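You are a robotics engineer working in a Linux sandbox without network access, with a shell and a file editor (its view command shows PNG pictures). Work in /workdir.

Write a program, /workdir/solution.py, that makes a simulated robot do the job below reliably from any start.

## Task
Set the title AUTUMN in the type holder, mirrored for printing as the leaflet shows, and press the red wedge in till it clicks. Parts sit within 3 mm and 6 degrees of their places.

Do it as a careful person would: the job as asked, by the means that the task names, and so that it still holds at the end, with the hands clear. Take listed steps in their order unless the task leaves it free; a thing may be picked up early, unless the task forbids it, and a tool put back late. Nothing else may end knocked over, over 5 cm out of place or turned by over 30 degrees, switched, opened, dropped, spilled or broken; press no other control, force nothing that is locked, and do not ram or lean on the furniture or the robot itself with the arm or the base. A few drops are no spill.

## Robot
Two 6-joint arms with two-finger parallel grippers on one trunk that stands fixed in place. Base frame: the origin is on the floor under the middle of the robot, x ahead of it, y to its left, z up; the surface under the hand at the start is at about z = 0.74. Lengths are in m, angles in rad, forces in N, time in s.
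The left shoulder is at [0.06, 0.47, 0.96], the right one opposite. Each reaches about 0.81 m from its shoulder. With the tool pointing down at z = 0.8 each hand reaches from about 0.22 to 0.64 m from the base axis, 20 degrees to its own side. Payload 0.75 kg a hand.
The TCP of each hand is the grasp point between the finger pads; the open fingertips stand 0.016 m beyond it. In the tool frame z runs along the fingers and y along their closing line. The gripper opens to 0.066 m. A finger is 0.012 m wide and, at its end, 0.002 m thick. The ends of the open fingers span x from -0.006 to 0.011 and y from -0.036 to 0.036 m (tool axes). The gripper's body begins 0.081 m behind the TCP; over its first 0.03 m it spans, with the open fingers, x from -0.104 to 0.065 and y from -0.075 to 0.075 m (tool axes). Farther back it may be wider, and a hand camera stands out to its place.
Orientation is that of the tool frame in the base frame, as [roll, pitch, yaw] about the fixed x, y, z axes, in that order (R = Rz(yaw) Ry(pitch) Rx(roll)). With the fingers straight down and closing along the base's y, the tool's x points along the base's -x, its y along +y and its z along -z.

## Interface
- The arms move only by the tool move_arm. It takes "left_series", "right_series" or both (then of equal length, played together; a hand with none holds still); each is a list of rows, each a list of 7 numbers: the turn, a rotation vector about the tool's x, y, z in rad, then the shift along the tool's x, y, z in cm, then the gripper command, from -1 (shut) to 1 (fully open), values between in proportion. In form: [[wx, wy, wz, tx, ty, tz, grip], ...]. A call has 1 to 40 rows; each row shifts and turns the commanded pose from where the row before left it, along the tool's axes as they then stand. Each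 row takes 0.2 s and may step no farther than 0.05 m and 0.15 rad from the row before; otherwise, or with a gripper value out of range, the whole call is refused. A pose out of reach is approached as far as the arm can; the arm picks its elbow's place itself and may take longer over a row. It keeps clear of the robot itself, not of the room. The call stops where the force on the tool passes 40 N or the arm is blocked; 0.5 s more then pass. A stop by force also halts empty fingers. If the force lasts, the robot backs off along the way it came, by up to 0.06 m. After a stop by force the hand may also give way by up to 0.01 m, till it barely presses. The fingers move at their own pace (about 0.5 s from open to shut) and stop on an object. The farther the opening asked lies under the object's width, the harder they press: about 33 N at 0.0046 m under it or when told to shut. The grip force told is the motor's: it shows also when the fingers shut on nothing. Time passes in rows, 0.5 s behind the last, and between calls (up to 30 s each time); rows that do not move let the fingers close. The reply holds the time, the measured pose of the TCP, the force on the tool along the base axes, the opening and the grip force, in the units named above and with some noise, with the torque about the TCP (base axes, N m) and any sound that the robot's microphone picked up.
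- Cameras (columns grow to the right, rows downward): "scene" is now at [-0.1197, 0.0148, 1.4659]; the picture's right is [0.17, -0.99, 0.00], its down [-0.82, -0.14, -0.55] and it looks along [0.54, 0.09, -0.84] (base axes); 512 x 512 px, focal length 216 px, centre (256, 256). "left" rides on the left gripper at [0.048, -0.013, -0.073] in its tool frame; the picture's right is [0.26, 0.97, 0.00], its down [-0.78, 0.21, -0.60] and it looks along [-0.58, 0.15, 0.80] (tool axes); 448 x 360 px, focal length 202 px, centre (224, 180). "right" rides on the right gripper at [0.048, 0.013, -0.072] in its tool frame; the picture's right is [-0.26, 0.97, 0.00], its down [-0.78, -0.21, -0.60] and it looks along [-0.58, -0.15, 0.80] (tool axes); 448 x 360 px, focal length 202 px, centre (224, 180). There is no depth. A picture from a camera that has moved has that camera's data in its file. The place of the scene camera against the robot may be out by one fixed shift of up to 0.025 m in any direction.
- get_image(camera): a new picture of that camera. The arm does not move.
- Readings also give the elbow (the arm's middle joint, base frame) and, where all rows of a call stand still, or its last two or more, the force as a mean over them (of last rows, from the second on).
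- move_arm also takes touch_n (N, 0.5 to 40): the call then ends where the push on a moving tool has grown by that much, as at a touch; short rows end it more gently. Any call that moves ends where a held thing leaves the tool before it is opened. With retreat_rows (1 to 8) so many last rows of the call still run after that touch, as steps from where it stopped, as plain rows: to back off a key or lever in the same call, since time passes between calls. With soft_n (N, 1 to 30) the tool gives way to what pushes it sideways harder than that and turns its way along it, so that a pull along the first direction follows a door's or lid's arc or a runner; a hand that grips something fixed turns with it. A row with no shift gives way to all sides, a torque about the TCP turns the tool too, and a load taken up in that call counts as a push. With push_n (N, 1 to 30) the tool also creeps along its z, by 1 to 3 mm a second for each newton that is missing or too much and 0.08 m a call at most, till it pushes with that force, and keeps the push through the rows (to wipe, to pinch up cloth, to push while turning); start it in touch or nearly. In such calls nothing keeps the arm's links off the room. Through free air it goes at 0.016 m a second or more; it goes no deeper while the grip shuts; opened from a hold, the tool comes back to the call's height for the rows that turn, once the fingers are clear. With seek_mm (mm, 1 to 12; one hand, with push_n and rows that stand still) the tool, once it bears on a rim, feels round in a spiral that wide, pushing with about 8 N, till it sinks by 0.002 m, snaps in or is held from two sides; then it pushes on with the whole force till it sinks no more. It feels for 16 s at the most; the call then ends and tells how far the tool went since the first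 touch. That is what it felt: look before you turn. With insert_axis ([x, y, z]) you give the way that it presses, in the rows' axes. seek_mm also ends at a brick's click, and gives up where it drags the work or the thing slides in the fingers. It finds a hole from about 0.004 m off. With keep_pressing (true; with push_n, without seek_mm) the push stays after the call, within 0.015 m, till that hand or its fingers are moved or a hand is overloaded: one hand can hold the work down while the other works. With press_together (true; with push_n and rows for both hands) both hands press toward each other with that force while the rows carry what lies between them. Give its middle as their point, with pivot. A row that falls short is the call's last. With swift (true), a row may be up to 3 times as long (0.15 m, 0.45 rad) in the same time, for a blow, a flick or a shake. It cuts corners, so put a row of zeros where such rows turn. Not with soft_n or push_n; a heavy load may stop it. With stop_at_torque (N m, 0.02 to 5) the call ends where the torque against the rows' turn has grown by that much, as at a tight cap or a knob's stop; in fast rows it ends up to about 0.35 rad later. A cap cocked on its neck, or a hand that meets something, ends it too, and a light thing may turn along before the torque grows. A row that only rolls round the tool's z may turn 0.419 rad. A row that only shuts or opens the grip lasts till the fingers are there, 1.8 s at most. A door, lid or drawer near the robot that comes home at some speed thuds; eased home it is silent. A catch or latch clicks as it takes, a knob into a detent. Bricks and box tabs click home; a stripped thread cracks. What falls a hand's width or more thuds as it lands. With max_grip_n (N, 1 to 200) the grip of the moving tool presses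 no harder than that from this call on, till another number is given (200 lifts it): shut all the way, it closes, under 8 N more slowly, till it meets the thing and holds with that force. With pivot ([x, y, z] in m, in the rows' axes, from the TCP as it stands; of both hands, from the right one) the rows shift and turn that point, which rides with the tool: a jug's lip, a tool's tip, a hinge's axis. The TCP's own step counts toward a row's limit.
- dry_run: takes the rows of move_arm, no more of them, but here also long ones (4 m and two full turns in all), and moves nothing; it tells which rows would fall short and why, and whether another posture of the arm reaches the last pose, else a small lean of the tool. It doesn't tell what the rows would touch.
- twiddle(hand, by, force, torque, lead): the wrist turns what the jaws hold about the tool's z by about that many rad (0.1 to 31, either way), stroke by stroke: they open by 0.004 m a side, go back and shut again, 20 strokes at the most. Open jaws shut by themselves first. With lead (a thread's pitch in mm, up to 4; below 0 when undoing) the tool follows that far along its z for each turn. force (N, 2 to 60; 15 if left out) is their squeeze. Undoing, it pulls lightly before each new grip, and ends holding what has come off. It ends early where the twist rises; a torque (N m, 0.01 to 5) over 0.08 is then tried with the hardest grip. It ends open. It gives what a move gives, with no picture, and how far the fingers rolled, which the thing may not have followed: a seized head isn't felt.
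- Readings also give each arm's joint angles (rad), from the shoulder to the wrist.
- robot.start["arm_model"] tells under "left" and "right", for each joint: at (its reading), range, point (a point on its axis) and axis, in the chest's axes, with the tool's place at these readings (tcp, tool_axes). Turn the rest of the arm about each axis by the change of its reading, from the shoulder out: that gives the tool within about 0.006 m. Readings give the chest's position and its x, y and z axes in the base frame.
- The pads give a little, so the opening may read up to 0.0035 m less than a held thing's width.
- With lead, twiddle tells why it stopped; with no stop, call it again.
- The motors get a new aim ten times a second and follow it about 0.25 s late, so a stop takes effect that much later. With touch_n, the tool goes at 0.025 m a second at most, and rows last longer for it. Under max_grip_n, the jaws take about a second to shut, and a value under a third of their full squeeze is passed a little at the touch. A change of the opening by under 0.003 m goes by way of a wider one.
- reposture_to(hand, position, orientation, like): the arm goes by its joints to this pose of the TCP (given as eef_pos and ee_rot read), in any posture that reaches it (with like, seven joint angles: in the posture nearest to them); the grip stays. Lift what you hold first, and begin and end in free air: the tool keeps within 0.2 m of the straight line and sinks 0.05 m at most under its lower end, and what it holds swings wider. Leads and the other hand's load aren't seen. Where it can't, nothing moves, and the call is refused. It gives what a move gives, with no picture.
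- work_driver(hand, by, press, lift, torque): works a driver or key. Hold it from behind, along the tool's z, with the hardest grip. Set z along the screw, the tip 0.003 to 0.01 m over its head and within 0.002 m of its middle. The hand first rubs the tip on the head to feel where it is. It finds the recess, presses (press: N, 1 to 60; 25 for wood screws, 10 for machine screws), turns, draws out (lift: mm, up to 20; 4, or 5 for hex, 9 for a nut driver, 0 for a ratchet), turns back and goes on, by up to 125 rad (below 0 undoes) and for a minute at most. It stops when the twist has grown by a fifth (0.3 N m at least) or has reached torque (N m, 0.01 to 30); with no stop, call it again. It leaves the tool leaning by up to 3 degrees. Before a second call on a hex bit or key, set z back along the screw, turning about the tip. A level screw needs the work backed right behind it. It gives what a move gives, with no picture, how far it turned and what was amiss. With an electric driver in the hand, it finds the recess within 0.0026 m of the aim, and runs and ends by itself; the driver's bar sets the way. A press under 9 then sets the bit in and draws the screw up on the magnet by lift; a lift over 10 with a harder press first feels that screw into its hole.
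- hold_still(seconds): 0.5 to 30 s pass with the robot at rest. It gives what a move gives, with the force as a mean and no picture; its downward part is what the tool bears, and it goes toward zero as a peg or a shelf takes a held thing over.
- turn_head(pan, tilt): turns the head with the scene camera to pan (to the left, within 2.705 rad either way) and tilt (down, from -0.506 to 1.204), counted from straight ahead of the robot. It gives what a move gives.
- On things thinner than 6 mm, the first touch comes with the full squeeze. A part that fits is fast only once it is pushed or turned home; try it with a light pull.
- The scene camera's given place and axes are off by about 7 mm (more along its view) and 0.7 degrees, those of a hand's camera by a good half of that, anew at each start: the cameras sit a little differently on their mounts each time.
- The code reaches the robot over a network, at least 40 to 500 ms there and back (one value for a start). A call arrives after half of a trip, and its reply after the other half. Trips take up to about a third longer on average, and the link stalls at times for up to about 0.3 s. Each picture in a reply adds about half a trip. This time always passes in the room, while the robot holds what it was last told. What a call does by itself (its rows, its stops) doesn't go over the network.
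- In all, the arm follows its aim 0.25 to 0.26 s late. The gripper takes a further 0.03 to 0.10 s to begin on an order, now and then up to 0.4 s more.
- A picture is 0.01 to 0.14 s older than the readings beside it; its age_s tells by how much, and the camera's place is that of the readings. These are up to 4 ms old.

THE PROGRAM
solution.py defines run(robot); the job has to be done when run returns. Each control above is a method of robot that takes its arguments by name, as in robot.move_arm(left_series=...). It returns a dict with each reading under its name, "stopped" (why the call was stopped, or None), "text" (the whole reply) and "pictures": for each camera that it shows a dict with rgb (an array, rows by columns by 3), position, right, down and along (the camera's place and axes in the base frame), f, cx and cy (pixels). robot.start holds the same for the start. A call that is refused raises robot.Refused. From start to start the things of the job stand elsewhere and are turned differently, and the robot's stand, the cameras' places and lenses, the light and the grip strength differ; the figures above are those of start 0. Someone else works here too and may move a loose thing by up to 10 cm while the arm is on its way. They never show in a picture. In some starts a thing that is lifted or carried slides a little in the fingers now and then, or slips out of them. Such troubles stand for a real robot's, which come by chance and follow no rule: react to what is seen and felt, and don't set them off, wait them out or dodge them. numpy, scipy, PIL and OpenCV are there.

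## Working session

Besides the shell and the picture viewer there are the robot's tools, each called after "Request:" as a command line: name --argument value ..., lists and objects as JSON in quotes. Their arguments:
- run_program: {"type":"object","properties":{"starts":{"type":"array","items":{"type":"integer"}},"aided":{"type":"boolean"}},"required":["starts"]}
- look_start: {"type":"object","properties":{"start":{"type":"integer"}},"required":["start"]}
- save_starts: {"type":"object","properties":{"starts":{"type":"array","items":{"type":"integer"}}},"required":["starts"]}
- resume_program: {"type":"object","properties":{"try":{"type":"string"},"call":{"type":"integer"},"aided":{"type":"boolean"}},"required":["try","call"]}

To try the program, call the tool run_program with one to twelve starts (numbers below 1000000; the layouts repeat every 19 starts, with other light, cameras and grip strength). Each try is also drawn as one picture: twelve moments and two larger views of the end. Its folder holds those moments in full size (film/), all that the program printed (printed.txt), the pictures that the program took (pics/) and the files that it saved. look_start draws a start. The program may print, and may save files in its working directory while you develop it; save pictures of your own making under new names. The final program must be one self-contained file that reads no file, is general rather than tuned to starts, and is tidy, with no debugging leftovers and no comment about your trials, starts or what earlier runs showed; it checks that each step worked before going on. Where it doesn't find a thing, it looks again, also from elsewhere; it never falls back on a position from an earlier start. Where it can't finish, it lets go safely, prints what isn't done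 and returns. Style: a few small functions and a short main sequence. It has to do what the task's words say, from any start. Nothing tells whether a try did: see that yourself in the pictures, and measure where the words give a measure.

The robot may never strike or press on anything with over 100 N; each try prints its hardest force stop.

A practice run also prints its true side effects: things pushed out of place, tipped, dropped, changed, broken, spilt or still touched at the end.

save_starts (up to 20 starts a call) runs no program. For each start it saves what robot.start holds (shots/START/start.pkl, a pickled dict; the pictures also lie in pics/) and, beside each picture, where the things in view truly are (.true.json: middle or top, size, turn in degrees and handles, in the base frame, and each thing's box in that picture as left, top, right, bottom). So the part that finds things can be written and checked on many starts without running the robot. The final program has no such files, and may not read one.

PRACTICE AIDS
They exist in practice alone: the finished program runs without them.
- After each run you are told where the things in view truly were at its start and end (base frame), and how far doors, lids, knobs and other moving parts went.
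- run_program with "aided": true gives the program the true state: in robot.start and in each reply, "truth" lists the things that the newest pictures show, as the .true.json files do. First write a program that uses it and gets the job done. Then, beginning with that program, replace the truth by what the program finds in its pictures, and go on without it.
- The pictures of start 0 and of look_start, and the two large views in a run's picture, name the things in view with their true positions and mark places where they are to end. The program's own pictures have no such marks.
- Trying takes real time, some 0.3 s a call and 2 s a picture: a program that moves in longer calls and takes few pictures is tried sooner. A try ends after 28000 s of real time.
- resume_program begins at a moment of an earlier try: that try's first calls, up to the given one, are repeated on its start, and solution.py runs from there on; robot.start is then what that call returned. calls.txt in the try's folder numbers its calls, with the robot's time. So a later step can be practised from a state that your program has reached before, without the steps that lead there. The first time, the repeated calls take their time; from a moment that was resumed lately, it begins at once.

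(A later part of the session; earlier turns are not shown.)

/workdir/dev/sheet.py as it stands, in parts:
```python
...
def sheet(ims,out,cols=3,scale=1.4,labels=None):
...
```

Request:
run_program --starts '[1,6,12]' --aided true

```text
start 1: the program ran to its end; ended at 138 s after 82 calls; force stops 1, the hardest at 40 N; side effects: type holder is still touched; type u1 is still touched; picture: runs/010_start1/film.png
truly, at the start (base frame, m): type holder middle [0.408, -0.037, 0.753], turned 89.0 degrees; letter-a type block middle [0.303, 0.131, 0.752], turned 41.0 degrees; letter-u type block middle [0.435, -0.222, 0.752], turned -142.0 degrees; letter-t type block middle [0.381, -0.194, 0.752], turned -102.0 degrees; letter-u type block middle [0.384, -0.268, 0.752], turned 23.0 degrees; letter-m type block middle [0.285, -0.203, 0.752], turned -161.0 degrees; letter-n type block middle [0.427, 0.131, 0.752], turned -122.0 degrees; locking wedge middle [0.333, 0.061, 0.75], turned -98.0 degrees; letter-v type block middle [0.331, -0.005, 0.752], turned -95.0 degrees; letter-w type block middle [0.276, -0.067, 0.752], turned -86.0 degrees; stove pillar middle [0.296, -0.381, 0.773], turned -90.0 degrees; stove pillar middle [0.296, -0.427, 0.773], turned -90.0 degrees; tealight middle [0.436, -0.425, 0.747], turned -90.0 degrees; type leaflet middle [0.597, -0.126, 0.873], turned -89.0 degrees; stove pillar middle [0.296, -0.473, 0.773], turned -90.0 degrees; pillar rack middle [0.296, -0.45, 0.746], turned -90.0 degrees
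truly, at the end (base frame, m): type holder middle [0.408, -0.037, 0.753], turned 89.0 degrees; letter-a type block middle [0.41, 0.034, 0.766], turned 89.0 degrees; letter-u type block middle [0.435, -0.222, 0.752], turned -142.0 degrees; letter-t type block middle [0.381, -0.194, 0.752], turned -102.0 degrees; letter-u type block middle [0.409, 0.01, 0.766], turned 89.0 degrees; letter-m type block middle [0.285, -0.203, 0.752], turned -161.0 degrees; letter-n type block middle [0.427, 0.131, 0.752], turned -122.0 degrees; locking wedge middle [0.333, 0.061, 0.75], turned -98.0 degrees; letter-v type block middle [0.331, -0.005, 0.752], turned -95.0 degrees; letter-w type block middle [0.276, -0.067, 0.752], turned -86.0 degrees; type leaflet middle [0.597, -0.126, 0.873], turned -89.0 degrees; door lever middle [0.556, 0.411, 1.021], turned to -0.0 degrees (shut 0.0, open 40.0); stove pillar middle [0.296, -0.381, 0.773], turned -90.0 degrees; tealight middle [0.436, -0.425, 0.747], turned -90.0 degrees
truly, parts that move: door lever turns from 0 (shut) to 40 (open) degrees: -0 at the start, -0 to -0 on the way, -0 at the end
    return (set_wedge if part.kind == "wedge" else set_block)(world, part, grip, index)
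           ~~~~~~~~~~~~~~~~~~~~~~~~~~~~~~~~~~~~~~~~~~~~~~~~~~^^^^^^^^^^^^^^^^^^^^^^^^^^
  File "solution.py", line 1209, in g
    try: return f(*a,**k)
                ~^^^^^^^^
  File "solution.py", line 1083, in set_block
    arm.settle(slot_pose(world, SLOTS[index] + x, z), part.local(), spread(0.7, 1), 3)
    ~~~~~~~~~~^^^^^^^^^^^^^^^^^^^^^^^^^^^^^^^^^^^^^^^^^^^^^^^^^^^^^^^^^^^^^^^^^^^^^^^^
  File "solution.py", line 1192, in settle
    c=DBG['calls']; e0=gap(target,a.pose()@point); r=_settle(a,target,point,*k,**kw)
                                                     ~~~~~~~^^^^^^^^^^^^^^^^^^^^^^^^
  File "solution.py", line 554, in settle
    self.follow([self.q + min(choices, key=lambda choice: choice[0])[1]], pace=0.008)
    ~~~~~~~~~~~^^^^^^^^^^^^^^^^^^^^^^^^^^^^^^^^^^^^^^^^^^^^^^^^^^^^^^^^^^^^^^^^^^^^^^
  File "solution.py", line 1198, in follow
    q0,h0,a0=a.q,a.heading.copy(),a.aim; _follow(a,path,*k,**kw)
                                         ~~~~~~~^^^^^^^^^^^^^^^^
  File "solution.py", line 533, in follow
    self.send(aims, pace)
    ~~~~~~~~~^^^^^^^^^^^^
  File "solution.py", line 522, in send
    raise Setback(f"the {self.side} arm was stopped: {self.reply['stopped'] or 'out of reach'}")
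<run_path>.Setback: the right arm was stopped: stopped in row 3 (right hand): the force on the tool passed its limit at 40 N (the readings are from after the stop); the commanded pose is now the measured one

   V [ 0.334 -0.005  0.74 ] yaw -95.0 clar 1400 
   A [0.413 0.034 0.753] yaw 89.3 clar 1400 in holder [71.1 0.5 13.3 0.8 -0.2 0.3]
   wedge [0.336 0.062 0.74 ] yaw 81.6 clar 1400 
   N [0.431 0.133 0.74 ] yaw -122.1 clar 712 
   W [ 0.279 -0.067  0.74 ] yaw -85.6 clar 1029 
   M [ 0.288 -0.205  0.74 ] yaw -160.9 clar 837 
   T [ 0.386 -0.196  0.74 ] yaw -103.1 clar 623 
   U [ 0.439 -0.224  0.74 ] yaw -140.9 clar 528 
   U [0.413 0.009 0.756] yaw 88.8 clar 1400 
   holder [ 0.412 -0.037  0.74 ] yaw 89.0 clar 0 
left joints [-1.1  0.  -0.2  2.8  0.4  1.5] base [2.5 1.4 2.3 -0.0 0.1 0.0] tool [2.3 1.0 -0.6 0.1 0.0 -0.0] mount [-1.3 1.6 -0.3 0.1 -0.3 -0.0] lead [ 5. 25. -1. -8. 11. 13.] [ -1.  -1. -16. -13.   5.   6.]
right joints [-0.3 -0.1  0.1  0.4 -0.7 -1.7] base [-1.1 -0.0 2.1 0.0 0.0 -0.0] tool [0.1 -0.4 -1.0 -0.0 -0.1 -0.0] mount [0.0 -1.0 -4.4 -0.0 -0.1 0.2] lead [ 3. 13.  8.  2.  3.  4.] [ -3. -13.  -8.  -2.  -3.  -4.]
done: calls 82 looks 17 real 124s

start 6: the program ran to its end; ended at 317 s after 213 calls; force stops 0; side effects: none; picture: runs/010_start6/film.png
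truly, at the start (base frame, m): type holder middle [0.444, 0.094, 0.753], turned -88.0 degrees; letter-a type block middle [0.341, 0.198, 0.752], turned 145.0 degrees; letter-u type block middle [0.329, 0.0, 0.752], turned 156.0 degrees; letter-t type block middle [0.424, -0.117, 0.752], turned 152.0 degrees; letter-u type block middle [0.499, 0.29, 0.752], turned 112.0 degrees; letter-m type block middle [0.351, -0.097, 0.752], turned 115.0 degrees; letter-n type block middle [0.37, 0.253, 0.752], turned 33.0 degrees; locking wedge middle [0.43, 0.243, 0.75], turned -152.0 degrees; letter-w type block middle [0.326, 0.083, 0.752], turned -86.0 degrees; stove pillar middle [0.346, -0.231, 0.773], turned -90.0 degrees; letter-v type block middle [0.381, 0.145, 0.752], turned -95.0 degrees; stove pillar middle [0.346, -0.277, 0.773], turned -90.0 degrees; type leaflet middle [0.627, 0.046, 0.873], turned -90.0 degrees; door lever middle [0.606, 0.562, 1.021], turned to -0.0 degrees (shut 0.0, open 40.0); pillar rack middle [0.346, -0.3, 0.746], turned -90.0 degrees; stove pillar middle [0.346, -0.323, 0.773], turned -90.0 degrees
truly, at the end (base frame, m): type holder middle [0.444, 0.094, 0.753], turned -88.0 degrees; letter-a type block middle [0.341, 0.198, 0.752], turned 145.0 degrees; letter-u type block middle [0.445, 0.087, 0.766], turned -88.0 degrees; letter-t type block middle [0.445, 0.065, 0.766], turned -88.0 degrees; letter-u type block middle [0.499, 0.29, 0.752], turned 112.0 degrees; letter-m type block middle [0.443, 0.114, 0.766], turned -88.0 degrees; letter-n type block middle [0.442, 0.143, 0.766], turned -88.0 degrees; locking wedge middle [0.442, 0.164, 0.764], turned 92.0 degrees; seal handle middle [0.346, -0.369, 0.777], turned -90.0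 degrees; stove pillar middle [0.346, -0.323, 0.773], turned -90.0 degrees; stove pillar middle [0.346, -0.277, 0.773], turned -90.0 degrees; pillar rack middle [0.346, -0.3, 0.746], turned -90.0 degrees; stove pillar middle [0.346, -0.231, 0.773], turned -90.0 degrees; square seal head middle [0.361, -0.45, 0.75], turned -78.0 degrees; sealing set board middle [0.466, -0.425, 0.747], turned -90.0 degrees; melting spoon middle [0.326, -0.564, 0.748], turned -90.0 degrees
truly, parts that move: door lever turns from 0 (shut) to 40 (open) degrees: -0 at the start, -0 to -0 on the way, -0 at the end

left_torque: [0.29, 0.16, 0.08]
left_grip_width: 0.0282
left_grasp_force: 32.8
left_joint angles: [0.658, 0.7, 0.0, 1.468, 0.059, 0.958, -0.853]
left_elbow: [0.2491, 0.324, 1.151]
right_eef_pos: [0.2717, -0.3546, 0.9671]
right_ee_rot: [3.101, 0.021, -3.1]
right_wrist_force: [0.0, -0.1, 0.4]
right_torque: [0.01, 0.02, 0.01]
right_grip_width: 0.0368
right_grasp_force: 0.0
right_joint angles: [0.476, -0.363, 0.0, 2.255, 0.03, 1.213, 0.422]
right_elbow: [0.015, -0.4929, 1.2619]
left joints allow a turn about the tool's z of: [2.094, -3.84]
chest position: [-0.0002, 0.0001, 0.96]
chest axes: [[1.0, 0.0, 0.0004], [0.0, 1.0, 0.0], [-0.0004, 0.0, 1.0]]
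head pan, tilt: [0.269, 0.935]
  look 41 call 209 l 0.5s U+0.82/56 V-0.88/17 wedge+0.77/30 N+0.90/49 M+0.71/78 T+0.79/56 holder+0.81/154 jump [0.0 -0.1 -0.0 0.0 0.0 0.0] | held in holder [-72.1 1.3 13.8 0.1 0.0 -0.1] in hand [0.7 -0.1 1.5 -0.2 2.0 -0.1]
      follow ask [ -0.  -59.2 -12.7  -1.6  71.9   2.9] miss [ 3.   1.3  8.5  0.  -1.5  4.3] was [ 1  1 -1 -1  0 -1] slack [ -3 -21 -13   7   5 -14]
  look 42 call 212 l 0.2s U+0.89/61 A-1.00/9 V+0.90/21 wedge+0.94/31 N+0.88/72 M+0.82/77 T+0.84/58 holder+0.87/231 jump [0.1 -0.0 0.2 0.0 -0.1 -0.0]
      follow ask [-219.5 -972.1  779.7  -29.3  194.8 1319. ] miss [ 10.1 -25.7   3.9   5.4  -8.8  -6.8] was [ 1 -1 -1 -1  1  1] slack [-13   4 -10   1  14  -8]
   U [0.439 0.086 0.754] yaw -87.6 clar 1096 in holder [6.5 -0.0 14.0 -0.8 -0.4 -0.7]
   W [0.321 0.081 0.74 ] yaw -85.5 clar 961 
   A [0.335 0.197 0.74 ] yaw 145.9 clar 1046 
   V [0.375 0.144 0.74 ] yaw -94.3 clar 1400 
   U [0.493 0.291 0.74 ] yaw 113.2 clar 1037 
   wedge [0.435 0.164 0.755] yaw -87.2 clar 1400 in holder [-71.9 0.2 15.0 -0.3 0.4 -0.3]
   N [0.437 0.142 0.754] yaw -87.6 clar 1400 in holder [-50.0 0.2 13.7 -1.2 -1.5 -0.7]
   M [0.438 0.114 0.754] yaw -87.6 clar 1400 in holder [-22.0 -0.0 14.2 -1.3 0.1 -0.7]
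   T [0.44  0.064 0.754] yaw -88.1 clar 1400 in holder [28.6 -0.3 14.0 -0.6 0.8 -1.2]
   holder [0.439 0.092 0.74 ] yaw -86.9 clar 0 
left joints [ 0.1 -0.   0.2 -1.6  0.  -1.5] base [-6.6 -5.3 0.9 0.0 0.0 0.0] tool [1.5 0.2 0.5 -0.1 0.0 0.0] mount [-3.7 3.9 12.5 -0.2 0.2 -0.2] lead [ -7.  30. -10.   6.  14.  -8.] [-13.   4. -25.   1.   8. -15.]
right joints [ 0.2 -0.2 -0.1 -1.   0.2  3.7] base [-2.4 -3.1 -1.2 0.0 -0.0 -0.0] tool [2.0 -0.0 0.0 -0.0 -0.1 0.1] mount [-1.4 2.7 -0.2 -0.2 0.1 0.2] lead [  8.  26.   1. -10.   8.  12.] [  2.  -0. -14. -15.   2.   5.]
done: calls 213 looks 43 real 318s

start 12: the program ran to its end; ended at 26 s after 13 calls; force stops 0; side effects: none; picture: runs/010_start12/film.png
truly, at the start (base frame, m): type holder middle [0.48, 0.098, 0.753], turned -95.0 degrees; letter-a type block middle [0.324, 0.2, 0.752], turned 65.0 degrees; letter-u type block middle [0.303, -0.101, 0.752], turned -32.0 degrees; letter-t type block middle [0.402, 0.01, 0.752], turned -142.0 degrees; letter-u type block middle [0.435, -0.223, 0.752], turned -16.0 degrees; letter-m type block middle [0.449, -0.158, 0.752], turned 115.0 degrees; letter-n type block middle [0.455, 0.246, 0.752], turned 82.0 degrees; locking wedge middle [0.336, 0.278, 0.75], turned 147.0 degrees; letter-v type block middle [0.381, 0.095, 0.752], turned -95.0 degrees; letter-w type block middle [0.326, 0.033, 0.752], turned -86.0 degrees; stove pillar middle [0.346, -0.281, 0.773], turned -90.0 degrees; type leaflet middle [0.639, 0.057, 0.873], turned -89.0 degrees; stove pillar middle [0.346, -0.327, 0.773], turned -90.0 degrees; stove pillar middle [0.346, -0.373, 0.773], turned -90.0 degrees; pillar rack middle [0.346, -0.35, 0.746], turned -90.0 degrees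; seal handle middle [0.346, -0.419, 0.777], turned -90.0 degrees
truly, at the end (base frame, m): type holder middle [0.48, 0.098, 0.753], turned -95.0 degrees; letter-a type block middle [0.324, 0.2, 0.752], turned 65.0 degrees; letter-u type block middle [0.303, -0.101, 0.752], turned -32.0 degrees; letter-t type block middle [0.402, 0.01, 0.752], turned -142.0 degrees; letter-u type block middle [0.435, -0.223, 0.752], turned -16.0 degrees; letter-m type block middle [0.449, -0.158, 0.752], turned 115.0 degrees; letter-n type block middle [0.455, 0.246, 0.752], turned 82.0 degrees; locking wedge middle [0.336, 0.278, 0.75], turned 147.0 degrees; stove pillar middle [0.346, -0.281, 0.773], turned -90.0 degrees; letter-w type block middle [0.326, 0.033, 0.752], turned -86.0 degrees; stove pillar middle [0.346, -0.327, 0.773], turned -90.0 degrees; tealight middle [0.486, -0.325, 0.747], turned -90.0 degrees; letter-v type block middle [0.381, 0.095, 0.752], turned -95.0 degrees; pillar rack middle [0.346, -0.35, 0.746], turned -90.0 degrees; stove pillar middle [0.346, -0.373, 0.773], turned -90.0 degrees; type leaflet middle [0.639, 0.057, 0.873], turned -89.0 degrees
> survey call 0 
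      follow ask [  57.     2.8  243.4    0.5 -264.5  233.1] miss [ 4.1  3.6  2.8 -0.6 -0.5  6.3] was [0 0 0 0 0 0] slack [-1  9  5  3 -2 -3]
      follow ask [-157.7  187.3 -299.8   32.   149.1 -516.1] miss [-5.3 -1.1  0.1  3.3 -1.7 -7.1] was [ 1  1  1  0 -1  1] slack [ -2  10 -10   0   5  -3]
      follow ask [-113.2  218.8 -350.6  147.1  280.6  153.1] miss [  2.    7.  -10.6  -1.3   6.5   2.8] was [-1  1 -1  1  1 -1] slack [-4  3  0  1 -1  1]
      follow ask [ -203.5 -1019.7  1255.4  -180.6  -427.3  -287.2] miss [ -6.3 -15.9  11.6   9.5 -10.3 -10.2] was [-1  1 -1  1  1  1] slack [  3  -7   4 -13   3   5]
      follow ask [-104.5  -37.1  481.9   -1.3 -458.9   74.5] miss [ 3.4  1.9  1.9 -1.6 -0.5  2. ] was [0 0 0 0 0 0] slack [ -6 -15   6  -1  -3   1]
      follow ask [-157.   189.1 -298.9   33.1  149.  -511.8] miss [-7.4  5.6 -6.7 10.3  4.6 -7.5] was [-1 -1  1 -1 -1  1] slack [ 1  6 -3 -6 -1  2]
      follow ask [-111.2  212.2 -343.8  140.1  274.3  153.6] miss [ 0.9  0.9  0.  -0.1 -3.4 -0. ] was [-1  1 -1  1  1 -1] slack [ 0  5 -3 -6  2  9]
  SETBACK in survey : the holder isn't to be seen
Traceback (most recent call last):
  File "solution.py", line 1222, in run
    try: _run(Spy(robot))
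         ~~~~^^^^^^^^^^^^
  File "solution.py", line 1118, in run
    survey(world)
    ~~~~~~^^^^^^^
  File "solution.py", line 1209, in g
    try: return f(*a,**k)
                ~^^^^^^^^
  File "solution.py", line 890, in survey
    raise Setback("the holder isn't to be seen")
<run_path>.Setback: the holder isn't to be seen
CRASH Traceback (most recent call last):
  File "solution.py", line 1222, in run
    try: _run(Spy(robot))
         ~~~~^^^^^^^^^^^^
  File "solution.py", line 1118, in run
    survey(world)
    ~~~~~~^^^^^^^
  File "solution.py", line 1209, in g
    try: return f(*a,**k)
                ~^^^^^^^^
  File "solution.py", line 890, in survey
    raise Setback("the holder isn't to be seen")
<run_path>.Setback: the holder isn't to be seen

left joints [0. 0. 0. 0. 0. 0.] base [0.0 0.0 0.0 0.0 0.0 0.0] tool [0.0 0.0 0.0 0.0 0.0 0.0] mount [-1.8 -0.2 -1.8 0.1 -0.2 0.2] lead [ 9. 19.  4. -8.  9. 12.] [  3.  -7. -11. -13.   3.   5.]
right joints [0. 0. 0. 0. 0. 0.] base [0.0 0.0 0.0 0.0 0.0 0.0] tool [0.0 0.0 0.0 0.0 0.0 0.0] mount [-1.3 -1.0 14.6 -0.1 -0.1 0.2] lead [ 6.  5. 12. -6.  2.  9.] [  0. -21.  -3. -11.  -4.   2.]
done: calls 13 looks 0 real 19s
```

```bash
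cd /workdir; grep -v "follow ask" runs/010_start6/printed.txt | grep -E "^(>|  look|  SETBACK|  !!|    settle|stopped|sound|heard)" | cut -c1-230 | sed -n '1,75p'
```

```text
> survey call 0 
  look 0 call 2 l 1.9s U+0.99/76 W+1.00/81 A+0.90/71 V+0.87/55 U+0.83/72 wedge+0.96/23 jump [1.4 -2.5 4.7 -0.5 -1.6 0.7]
  look 1 call 4 l 0.7s U+1.00/50 W+0.98/58 A+0.91/66 V+0.84/50 U-0.02/45 wedge+0.83/23 N+0.95/86 jump [0.1 -4.3 4.5 -1.4 -0.9 0.4]
  look 2 call 6 l 0.4s W+1.00/43 A+0.97/74 V+0.96/50 wedge-0.46/26 N+0.93/86 holder-0.79/205 jump [1.1 -3.1 5.6 -1.6 -1.0 0.1]
  look 3 call 9 r 1.3s U+0.99/76 M+0.91/86 T+0.82/72 jump [-2.2 -7.2 -4.0 1.1 -0.9 0.6]
  look 4 call 11 r 0.1s U+0.96/54 W-1.00/13 M+0.97/86 T+0.85/60 jump [1.5 -6.6 -2.9 0.9 -0.6 1.5]
  look 5 call 13 r 0.6s M+0.97/86 T+0.92/60 jump [0.5 -6.5 -2.2 0.7 -0.7 1.9]
> pick call 13  T right lean 0 open 37
  look 6 call 15 r 0.6s M+0.97/29 T+0.89/72 jump [3.7 0.6 2.3 -0.3 0.1 0.7]
    settle 1  from [-1.0 -5.3 10.1 -0.3 0.0 -0.0] to [0.3 -1.5 0.2 -0.2 0.1 -0.1] F [1.1, 1.1, 3.0]
    settle 5  from [0.3 -1.5 20.2 -0.2 0.1 -0.1] to [-0.1 -0.5 -0.0 0.3 -0.2 0.0] F [-3.5, -3.9, 1.8]
  look 7 call 22 r 0.3s M-0.95/19 T+0.83/72 jump [-0.2 -0.1 0.4 0.0 -0.1 -0.0]
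    settle 0  from [-0.0 -0.2 -0.4 0.3 -0.3 0.1] to [-0.0 -0.2 -0.4 0.3 -0.3 0.1] F [-3.5, -3.9, 1.8]
> put_down call 23  T right lean 0 open 37 [ 0.38 -0.04  0.74]
  look 8 call 25 r 0.4s U+0.85/26 M+0.88/98 T+0.71/72 holder+0.83/23 jump [2.6 1.1 0.3 -0.2 -0.4 0.6]
    settle 1  from [-2.1 -0.4 34.1 0.3 0.5 -0.9] to [1.2 0.8 1.7 0.4 0.3 0.3] F [1.6, 1.3, 3.2]
    settle 1  from [1.2 0.8 7.7 0.4 0.3 0.3] to [1.6 0.3 0.4 0.2 0.0 -0.1] F [-2.7, -4.3, 5.1]
> pick call 29  T left lean -20 open 46
  look 9 call 32 l 0.1s U-0.30/30 M+0.71/52 T+0.89/72 holder-0.55/20 jump [1.0 1.2 -2.6 0.1 -0.1 0.5]
    settle 1  from [-2.6 1.1 3.8 -0.1 1.0 -0.7] to [0.2 1.3 2.3 -0.2 0.5 -0.1] F [-0.9, 2.5, 2.9]
    settle 6 FAIL from [0.2 1.3 22.3 -0.2 0.5 -0.1] to [-0.4 0.7 0.8 -0.4 0.3 -0.2] F [1.2, -3.0, 1.6]
  look 10 call 40 l 0.4s U+0.71/28 M-0.48/58 T+0.86/72 holder-0.62/13 jump [0.4 -0.1 0.4 0.1 -0.1 0.3]
    settle 0  from [-0.7 0.5 0.3 -0.4 0.3 -0.2] to [-0.7 0.5 0.3 -0.4 0.3 -0.2] F [1.2, -3.0, 1.6]
> set_block call 41  T left lean -20 open 46 
  look 11 call 43 l 0.1s U-0.36/14 W-1.00/15 T+0.81/72 holder+0.88/60 jump [0.9 -2.0 0.5 0.1 0.0 0.3] | held in holder [20.3 -3.4 45.5 0.1 -0.0 -0.3] in hand [0.7 0.0 -0.1 -0.0 0.4 0.2]
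    settle 2  from [-1.2 -3.4 20.0 0.1 -0.0 -0.3] to [-1.2 -0.4 -1.0 0.3 -0.3 0.1] F [-4.0, 3.9, 2.7]
  look 12 call 46 l 0.1s T+0.88/72 holder+0.80/92 jump [0.4 -0.3 0.4 -0.1 -0.1 0.2] | held in holder [19.4 -0.8 24.0 0.5 0.2 -0.1] in hand [0.9 0.1 -0.2 -0.0 1.0 0.2]
    settle 6 FAIL from [-2.1 -0.8 0.5 0.5 0.2 -0.1] to [-0.3 -0.2 0.3 -0.6 -0.2 0.1] F [-6.2, 5.1, 1.6]
    settle 6 FAIL from [-0.3 -0.2 5.3 -0.6 -0.2 0.1] to [-0.1 0.1 -0.2 -0.5 0.6 0.1] F [-3.2, 4.2, 1.9]
  look 13 call 59 l 0.1s T+0.83/72 holder+0.79/92 jump [0.4 -0.1 0.1 -0.1 -0.2 0.1] | held in holder [20.4 -0.3 18.2 -0.4 0.6 -0.0] in hand [1.1 0.1 -0.4 -0.1 1.3 0.2]
    settle 3 FAIL from [-2.1 -0.3 3.7 -0.4 0.6 -0.0] to [2.0 -0.2 0.2 0.2 0.2 -0.2] F [-3.8, 3.5, 1.0]
    settle 2  from [-1.7 -0.2 0.2 0.2 0.2 -0.2] to [0.0 -0.2 -0.3 -0.2 0.1 0.4] F [-7.1, 7.0, 2.0]
    settle 3 FAIL from [0.0 -0.2 1.5 -0.2 0.1 0.4] to [0.9 0.4 1.0 0.1 0.2 -0.2] F [-7.0, 6.0, 5.1]
  look 14 call 70 l 0.3s U-0.94/16 T+0.81/72 holder+0.81/117 jump [0.2 -0.0 0.2 -0.1 -0.1 0.1]
> pick call 70  U left lean 0 open 46
  look 15 call 72 l 0.5s U+1.00/76 M-1.00/19 jump [0.9 0.0 -0.2 -0.1 0.3 -0.1]
    settle 1  from [2.1 -1.5 6.6 -0.2 -0.1 0.3] to [-1.1 0.9 0.8 -0.0 0.2 0.1] F [-3.8, 5.4, 2.4]
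    settle 1  from [-1.1 0.9 20.8 -0.0 0.2 0.1] to [-0.0 -0.5 1.1 -0.2 0.3 -0.2] F [2.0, -2.1, 3.1]
  look 16 call 75 l 0.1s U+0.92/76 M-0.90/10 jump [-0.1 0.0 -0.1 -0.0 0.1 0.0]
    settle 4  from [0.1 -0.5 1.2 -0.2 0.4 -0.3] to [-0.7 0.6 0.5 -0.1 -0.1 -0.0] F [-4.2, 9.1, 2.9]
> set_block call 80  U left lean 0 open 46 
  look 17 call 82 l 0.3s U+0.87/76 W+0.93/54 T-0.70/10 holder+0.82/112 jump [0.2 0.0 0.5 -0.1 -0.1 0.1] | held in holder [2.1 -0.1 49.2 -0.1 -1.7 0.1] in hand [-0.2 -0.0 -1.3 0.3 -1.1 -0.3]
    settle 4  from [2.6 -0.1 23.7 -0.1 -1.7 0.1] to [0.4 -0.3 0.7 -0.2 0.3 -0.1] F [-3.6, 3.5, 2.3]
  look 18 call 87 l 0.3s U+0.89/76 W-1.00/17 T+0.90/51 holder+0.87/116 jump [0.1 -0.2 0.4 -0.0 -0.1 -0.0] | held in holder [-0.6 -0.5 25.9 -0.1 0.4 -0.1] in hand [-0.1 -0.0 -1.4 0.2 -1.0 -0.3]
    settle 6 FAIL from [-0.1 -0.5 2.4 -0.1 0.4 -0.1] to [0.5 -0.7 -1.0 -0.2 0.3 0.0] F [-4.2, 4.4, 0.9]
    settle 6 FAIL from [0.5 -0.7 4.0 -0.2 0.3 0.0] to [3.3 0.6 1.2 0.0 0.6 0.1] F [-4.2, 3.2, 1.5]
  look 19 call 100 l 0.1s U+0.78/76 W-1.00/14 T+0.90/48 holder+0.78/111 jump [-0.0 -0.1 0.1 0.0 -0.1 0.0] | held in holder [2.7 0.5 19.8 0.1 0.5 0.0] in hand [0.1 -0.1 -1.7 0.2 -0.9 -0.3]
    settle 2  from [2.2 0.5 5.3 0.1 0.5 0.0] to [0.7 0.4 -0.4 -0.3 0.0 0.2] F [4.0, -3.0, 4.0]
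    settle 3 FAIL from [-3.0 0.4 -0.4 -0.3 0.0 0.2] to [0.1 0.4 1.5 -0.1 -0.0 -0.1] F [-8.0, 8.4, 3.0]
    settle 3 FAIL from [0.1 0.4 3.3 -0.1 -0.0 -0.1] to [1.4 0.7 1.4 0.1 -0.3 -0.0] F [-4.5, 4.4, 3.9]
  look 20 call 111 l 0.4s U+0.84/76 W+0.89/38 T+0.95/58 holder+0.86/148 jump [-0.1 0.0 0.4 -0.0 -0.0 -0.1]
> pick call 111  M left lean -20 open 46
  look 21 call 113 l 0.0s M+0.92/98 jump [-1.3 -0.4 0.0 -0.0 -0.1 0.2]
    settle 2  from [2.8 -0.8 5.2 -0.6 -1.0 -0.4] to [-1.6 -0.9 1.5 0.1 -0.4 0.2] F [-6.7, 11.7, 0.0]
    settle 2  from [-1.6 -0.9 21.5 0.1 -0.4 0.2] to [-0.7 -0.6 0.8 -0.1 0.2 0.3] F [0.1, -1.3, 2.9]
  look 22 call 118 l 0.1s M+0.83/98 jump [-0.0 -0.4 0.1 -0.0 0.0 0.0]
    settle 0  from [-0.7 -0.1 0.7 -0.2 0.2 0.3] to [-0.7 -0.1 0.7 -0.2 0.2 0.3] F [0.1, -1.3, 2.9]
> set_block call 119  M left lean -20 open 46 
  look 23 call 121 l 0.7s U+0.81/43 W-1.00/17 V+0.82/39 wedge+0.83/23 N+0.86/57 M+0.66/98 holder+0.72/40 jump [-0.2 0.1 0.1 0.0 -0.1 0.1] | held in holder [-26.8 -0.8 47.4 -0.5 -0.3 0.1] in hand [0.7 -0.0 -0.8 0.0 -0.2 -0.2]
    settle 3  from [0.7 -0.8 21.9 -0.5 -0.3 0.1] to [1.2 -0.2 0.3 -0.6 -0.4 0.1] F [-1.9, 2.3, 0.7]
  look 24 call 125 l 0.5s U+0.75/53 W-1.00/8 V-0.94/17 wedge+0.87/23 N+0.79/58 M+0.62/88 holder+0.80/56 jump [-0.1 0.4 0.3 -0.1 -0.1 0.0] | held in holder [-26.1 -0.8 25.7 -0.7 -0.5 0.3] in hand [0.8 -0.1 -0.9 -0.0 -0.0 -0.3]
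    settle 6 FAIL from [1.4 -0.8 2.2 -0.7 -0.5 0.3] to [-1.6 -0.7 -1.9 -0.1 1.1 -0.0] F [-4.3, 5.2, 0.3]
    settle 6 FAIL from [-1.6 -0.7 3.1 -0.1 1.1 -0.0] to [0.0 -0.4 -0.2 -0.5 0.8 -0.1] F [-2.7, 3.8, 0.7]
  look 25 call 138 l 0.2s U+0.76/55 V-0.93/15 wedge+0.82/22 N+0.81/52 M+0.67/84 holder+0.69/71 jump [0.1 -0.1 0.4 -0.1 0.1 0.1] | held in holder [-27.3 -0.4 17.9 -0.6 0.9 -0.0] in hand [0.8 -0.1 -0.9 -0.0 -0.3 -0.4]
    settle 2  from [-0.8 -0.4 3.4 -0.6 0.9 -0.0] to [0.2 0.3 -0.0 -0.3 0.4 0.0] F [0.6, -0.1, 2.0]
    settle 3 FAIL from [-3.5 0.3 -0.0 -0.3 0.4 0.0] to [-1.9 0.3 -0.1 -0.1 0.3 0.2] F [1.0, -1.1, 0.6]
    settle 3 FAIL from [-1.9 0.3 1.7 -0.1 0.3 0.2] to [-0.2 0.4 1.0 -0.1 -0.1 0.0] F [-4.3, 3.5, 5.4]
  look 26 call 149 l 0.4s U+0.82/49 W-1.00/15 V+0.86/21 wedge+0.87/23 N+0.86/86 M+0.90/80 holder+0.79/105 jump [-0.2 -0.2 0.1 -0.1 -0.1 0.0]
> pick call 149  N left lean 0 open 46
  look 27 call 151 l 0.9s A-1.00/13 U+0.90/59 wedge-1.00/9 N+0.98/86 holder+0.81/32 jump [0.2 1.5 -0.2 -0.1 0.0 -0.0]
    settle 1  from [-0.9 2.1 13.2 -0.6 -0.2 -0.2] to [1.8 0.5 0.5 -0.2 -0.0 0.3] F [-4.1, 3.7, 2.9]
    settle 1  from [1.8 0.5 20.5 -0.2 -0.0 0.3] to [0.3 -0.7 0.5 0.1 0.0 0.2] F [-4.1, 1.9, 2.9]
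  look 28 call 154 l 0.1s U+0.84/63 wedge-1.00/10 N+0.99/86 jump [-0.0 0.3 0.1 0.0 0.1 -0.0]
    settle 0  from [0.3 -0.3 0.4 0.0 0.1 0.1] to [0.3 -0.3 0.4 0.0 0.1 0.1] F [-4.1, 1.9, 2.9]
> set_block call 155  N left lean 0 open 46 
```

```bash
cd /workdir; sed -n '/look 15/,/Traceback/p' runs/010_start1/printed.txt | cut -c1-230; grep -n -i -E "click|sound|heard" runs/010_start6/printed.txt | head; grep -E "look (3[6-9]|4[0-2])" runs/010_start6/printed.txt | cut -c1-250; sed -n '/look 38/,/look 39/p' runs/010_start6/printed.txt | cut -c1-200 | head -14
```

```text
  look 15 call 60 r 0.2s V+0.87/62 A-0.42/43 N-0.59/86 U+0.67/76 holder+0.81/74 jump [-0.2 0.1 0.2 -0.0 -0.1 -0.0] | held in holder [43.9 -0.0 25.6 -0.4 0.2 -0.1] in hand [0.8 0.0 -1.6 0.2 0.9 -0.3]
      follow ask [ 0.   4.5 -2.  -0.7  0.  -1.7] miss [ 0.6 -4.7  1.9 -0.6 -0.7 -1.1] was [ 0  1 -1  0  1  0] slack [ 3  0  0  3 -5  0]
      follow ask [ 0.   4.4 -1.4 -1.1  0.   2.2] miss [ 0.9 -0.6 -4.3 -6.2  3.1  2.1] was [ 0  1 -1  0  1 -1] slack [ 2  1  4  9 -8  2]
      follow ask [0.  2.5 0.  3.5 0.9 0.2] miss [ 0.6 -1.9 -1.2 -2.3 -0.8  1.9] was [ 0  1 -1 -1  1  1] slack [ 1  3  6 11 -7  0]
      follow ask [0.  2.4 0.  0.  2.4 0. ] miss [-0.2  3.2 -0.1  1.4 -0.8 -1.4] was [ 0  1 -1  0  1  1] slack [ 1 -1  6 10 -6  1]
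      follow ask [ 0.   0.  -6.3  0.   6.   0.8] miss [ 0.1  0.5  5.7 -0.  -5.8 -0.6] was [ 0  1 -1  0  1  1] slack [ 1 -1  0 10  0  2]
      follow ask [ 0.   0.  -6.9 -0.8  7.5  1.3] miss [ 0.1  0.3  2.7  0.2 -0.2  0.5] was [ 0  1 -1  0  1  1] slack [ 1 -2 -3  9  0  1]
    settle 6 FAIL from [0.4 -0.0 2.1 -0.4 0.2 -0.1] to [-0.4 0.6 -1.0 -0.3 0.9 -0.0] F [-7.2, -8.3, 0.3]
      follow ask [  0.    7.2   0.    0.  -10.3  -1.6] miss [  0.7  -0.8 -10.5   2.6   7.5   2.5] was [ 0  1 -1  0  1  1] slack [  0  -1   8   6 -19  -3]
      follow ask [ 0.   5.8  0.  -4.9  2.5  0. ] miss [-3.4 -2.5  9.   4.8  2.6 -1.5] was [ 0  1 -1  0 -1  0] slack [ 4  2 -1  3 -3 -1]
      follow ask [ 0.   0.  -3.   5.4 -7.8 -6.1] miss [ 2.9  2.1 -0.9 -2.7 -8.7  0.9] was [ 0  1 -1  0  1  0] slack [  1   0   0  14 -10  -4]
      follow ask [ 0.   0.  -4.  -5.8 12.9  5.5] miss [ 1.1  2.6 -5.2 -1.5  6.6 -2.5] was [ 0  1 -1  1 -1 -1] slack [ 0 -3  5  5 -9  4]
      follow ask [ 0.   0.   0.  -1.8 -2.1  5.1] miss [ 0.2  0.2 -0.6 -1.1  2.9  1.3] was [ 0  1 -1 -1  1  1] slack [  0  -3   6   6 -13   2]
      follow ask [ 0.   0.   0.   0.  -1.8 -0.6] miss [ 0.2  2.1 -4.3 -1.9  2.7  1.8] was [ 0  1 -1 -1  0  1] slack [  0  -5  10   8 -16  -6]
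    settle 6 FAIL from [-0.4 0.6 4.0 -0.3 0.9 -0.0] to [0.3 -0.4 -0.1 -0.4 1.3 -0.1] F [-10.2, -12.1, 1.8]
  look 16 call 73 r 0.2s V+0.94/62 A-0.60/50 N+0.63/86 U+0.75/76 holder+0.71/68 jump [-0.1 0.1 -0.0 -0.0 -0.1 -0.0] | held in holder [44.0 -0.2 18.5 -0.4 0.8 -0.0] in hand [0.7 0.1 -1.7 0.2 0.5 -0.3]
      follow ask [ -4.7   7.6   0.   16.6  -7.5 -11.6] miss [  0.8  -6.2   7.6   1.9 -10.4   0.7] was [ 0  1 -1 -1  0  0] slack [-3  1  2 12 -6 -7]
      follow ask [-1.3  2.7  0.   0.   3.  -2.7] miss [ 0.5 -1.1 -2.8  1.8 -0.5  1.3] was [-1  1 -1  1 -1 -1] slack [-3  2  5 10 -9 -8]
      follow ask [ 0.   2.4  0.  -3.5  3.1  0. ] miss [-0.3 -0.6 -3.7  4.3  0.8 -5.4] was [-1  1 -1  1  1 -1] slack [ -3   3   9   3 -10  -3]
    settle 3 FAIL from [-0.5 -0.2 4.0 -0.4 0.8 -0.0] to [1.4 -0.2 1.6 0.1 -0.2 0.2] F [-10.2, -11.8, 5.2]
      follow ask [  4.2   8.4 -11.4  -4.8   0.   10.4] miss [-2.2 -6.6  7.5 -1.6  2.5 -0.4] was [-1  1 -1  0  1 -1] slack [  6   9   1   5 -12   3]
      follow ask [  2.7   7.8 -10.2   0.    0.    1.8] miss [-2.4 -5.5  5.8 -1.5  3.7 -0.5] was [ 1  1 -1 -1  1  1] slack [  9  15  -5   6 -16   3]
      follow ask [ 1.9  7.4 -9.5  2.7  0.   0. ] miss [-1.2  0.9 -6.4 -4.7 12.8  7.3] was [ 1  1 -1 -1  1  1] slack [ 10  14   2  15 -29  -4]
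    settle 3 FAIL from [-2.3 -0.2 1.6 0.1 -0.2 0.2] to [-1.7 -0.5 1.1 0.1 0.5 -0.3] F [-1.8, -5.8, 17.0]
      follow ask [ 1.1  5.4  0.   4.8 -9.6 -7.7] miss [-2.2 -3.9 -3.4 -1.2 14.1  4.2] was [ 1  1 -1  0  1  1] slack [ 12  18   5  17 -20  -7]
      follow ask [  2.2   5.5   0.    1.  -10.9  -4. ] miss [-2.4 -4.3 -2.  -1.1 11.7  3.9] was [ 1  1 -1  1  0 -1] slack [ 14  22   7  18 -32 -11]
  !! call 82 stopped in row 3 (right hand): the force on the tool passed its limit at 40 N (the readings are from after the stop); the commanded pose is now the measured one []
  SETBACK in set_block : the right arm was stopped: stopped in row 3 (right hand): the force on the tool passed its limit at 40 N (the readings are from after the stop); the commanded pose is now the measured one
Traceback (most recent call last):
time_s: 300.6
left_eef_pos: [0.4412, 0.1659, 0.7846]
left_ee_rot: [-3.134, 0.066, 1.67]
left_wrist_force: [1.4, -1.2, 5.7]
left_torque: [0.21, 0.18, -0.05]
left_grip_width: 0.0282
left_grasp_force: 33.4
left_joint angles: [0.651, 0.677, 0.0, 1.508, 0.068, 0.918, -0.86]
left_elbow: [0.246, 0.3278, 1.156]
right_eef_pos: [0.2717, -0.3546, 0.9671]
```

```bash
cd /workdir; cat > dev/vs.py <<'EOF'
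# vs.py run cols scale n...   overlay sheet ; prefix p for raw pictures
import sys,glob; sys.path.insert(0,'/workdir/dev')
from sheet import *
run=sys.argv[1]; ims=[]
P=sorted(glob.glob(f'/workdir/runs/{run}/pics/*.png'))
for n in sys.argv[4:]:
    f=P[int(n[1:])] if n[0]=='p' else f'/workdir/runs/{run}/v{int(n):03d}.jpg'
    im=cv2.imread(f)[...,::-1]
    ims.append(cv2.resize(im,(896,720),interpolation=cv2.INTER_CUBIC))
sheet(ims,'a.png',int(sys.argv[2]),float(sys.argv[3]),sys.argv[4:])
EOF
ls runs/010_start12/pics | head -20; python - <<'EOF'
import sys,glob; sys.path.insert(0,'/workdir/dev')
from sheet import *
ims=[cv2.imread(f)[...,::-1] for f in sorted(glob.glob('/workdir/runs/010_start12/pics/*.png')) if '000' not in f][:6]
ims+=[cv2.resize(cv2.imread(f'/workdir/runs/010_start6/v{n:03d}.jpg')[...,::-1],(448,360),interpolation=cv2.INTER_AREA) for n in range(6)]
sheet(ims,'a.png',3,1.3)
EOF
```

```text
000_left.json
000_left.png
000_right.json
000_right.png
000_scene.json
000_scene.png
002_left.json
002_left.png
005_left.json
005_left.png
007_left.json
007_left.png
011_right.json
011_right.png
014_right.json
014_right.png
016_right.json
016_right.png
```

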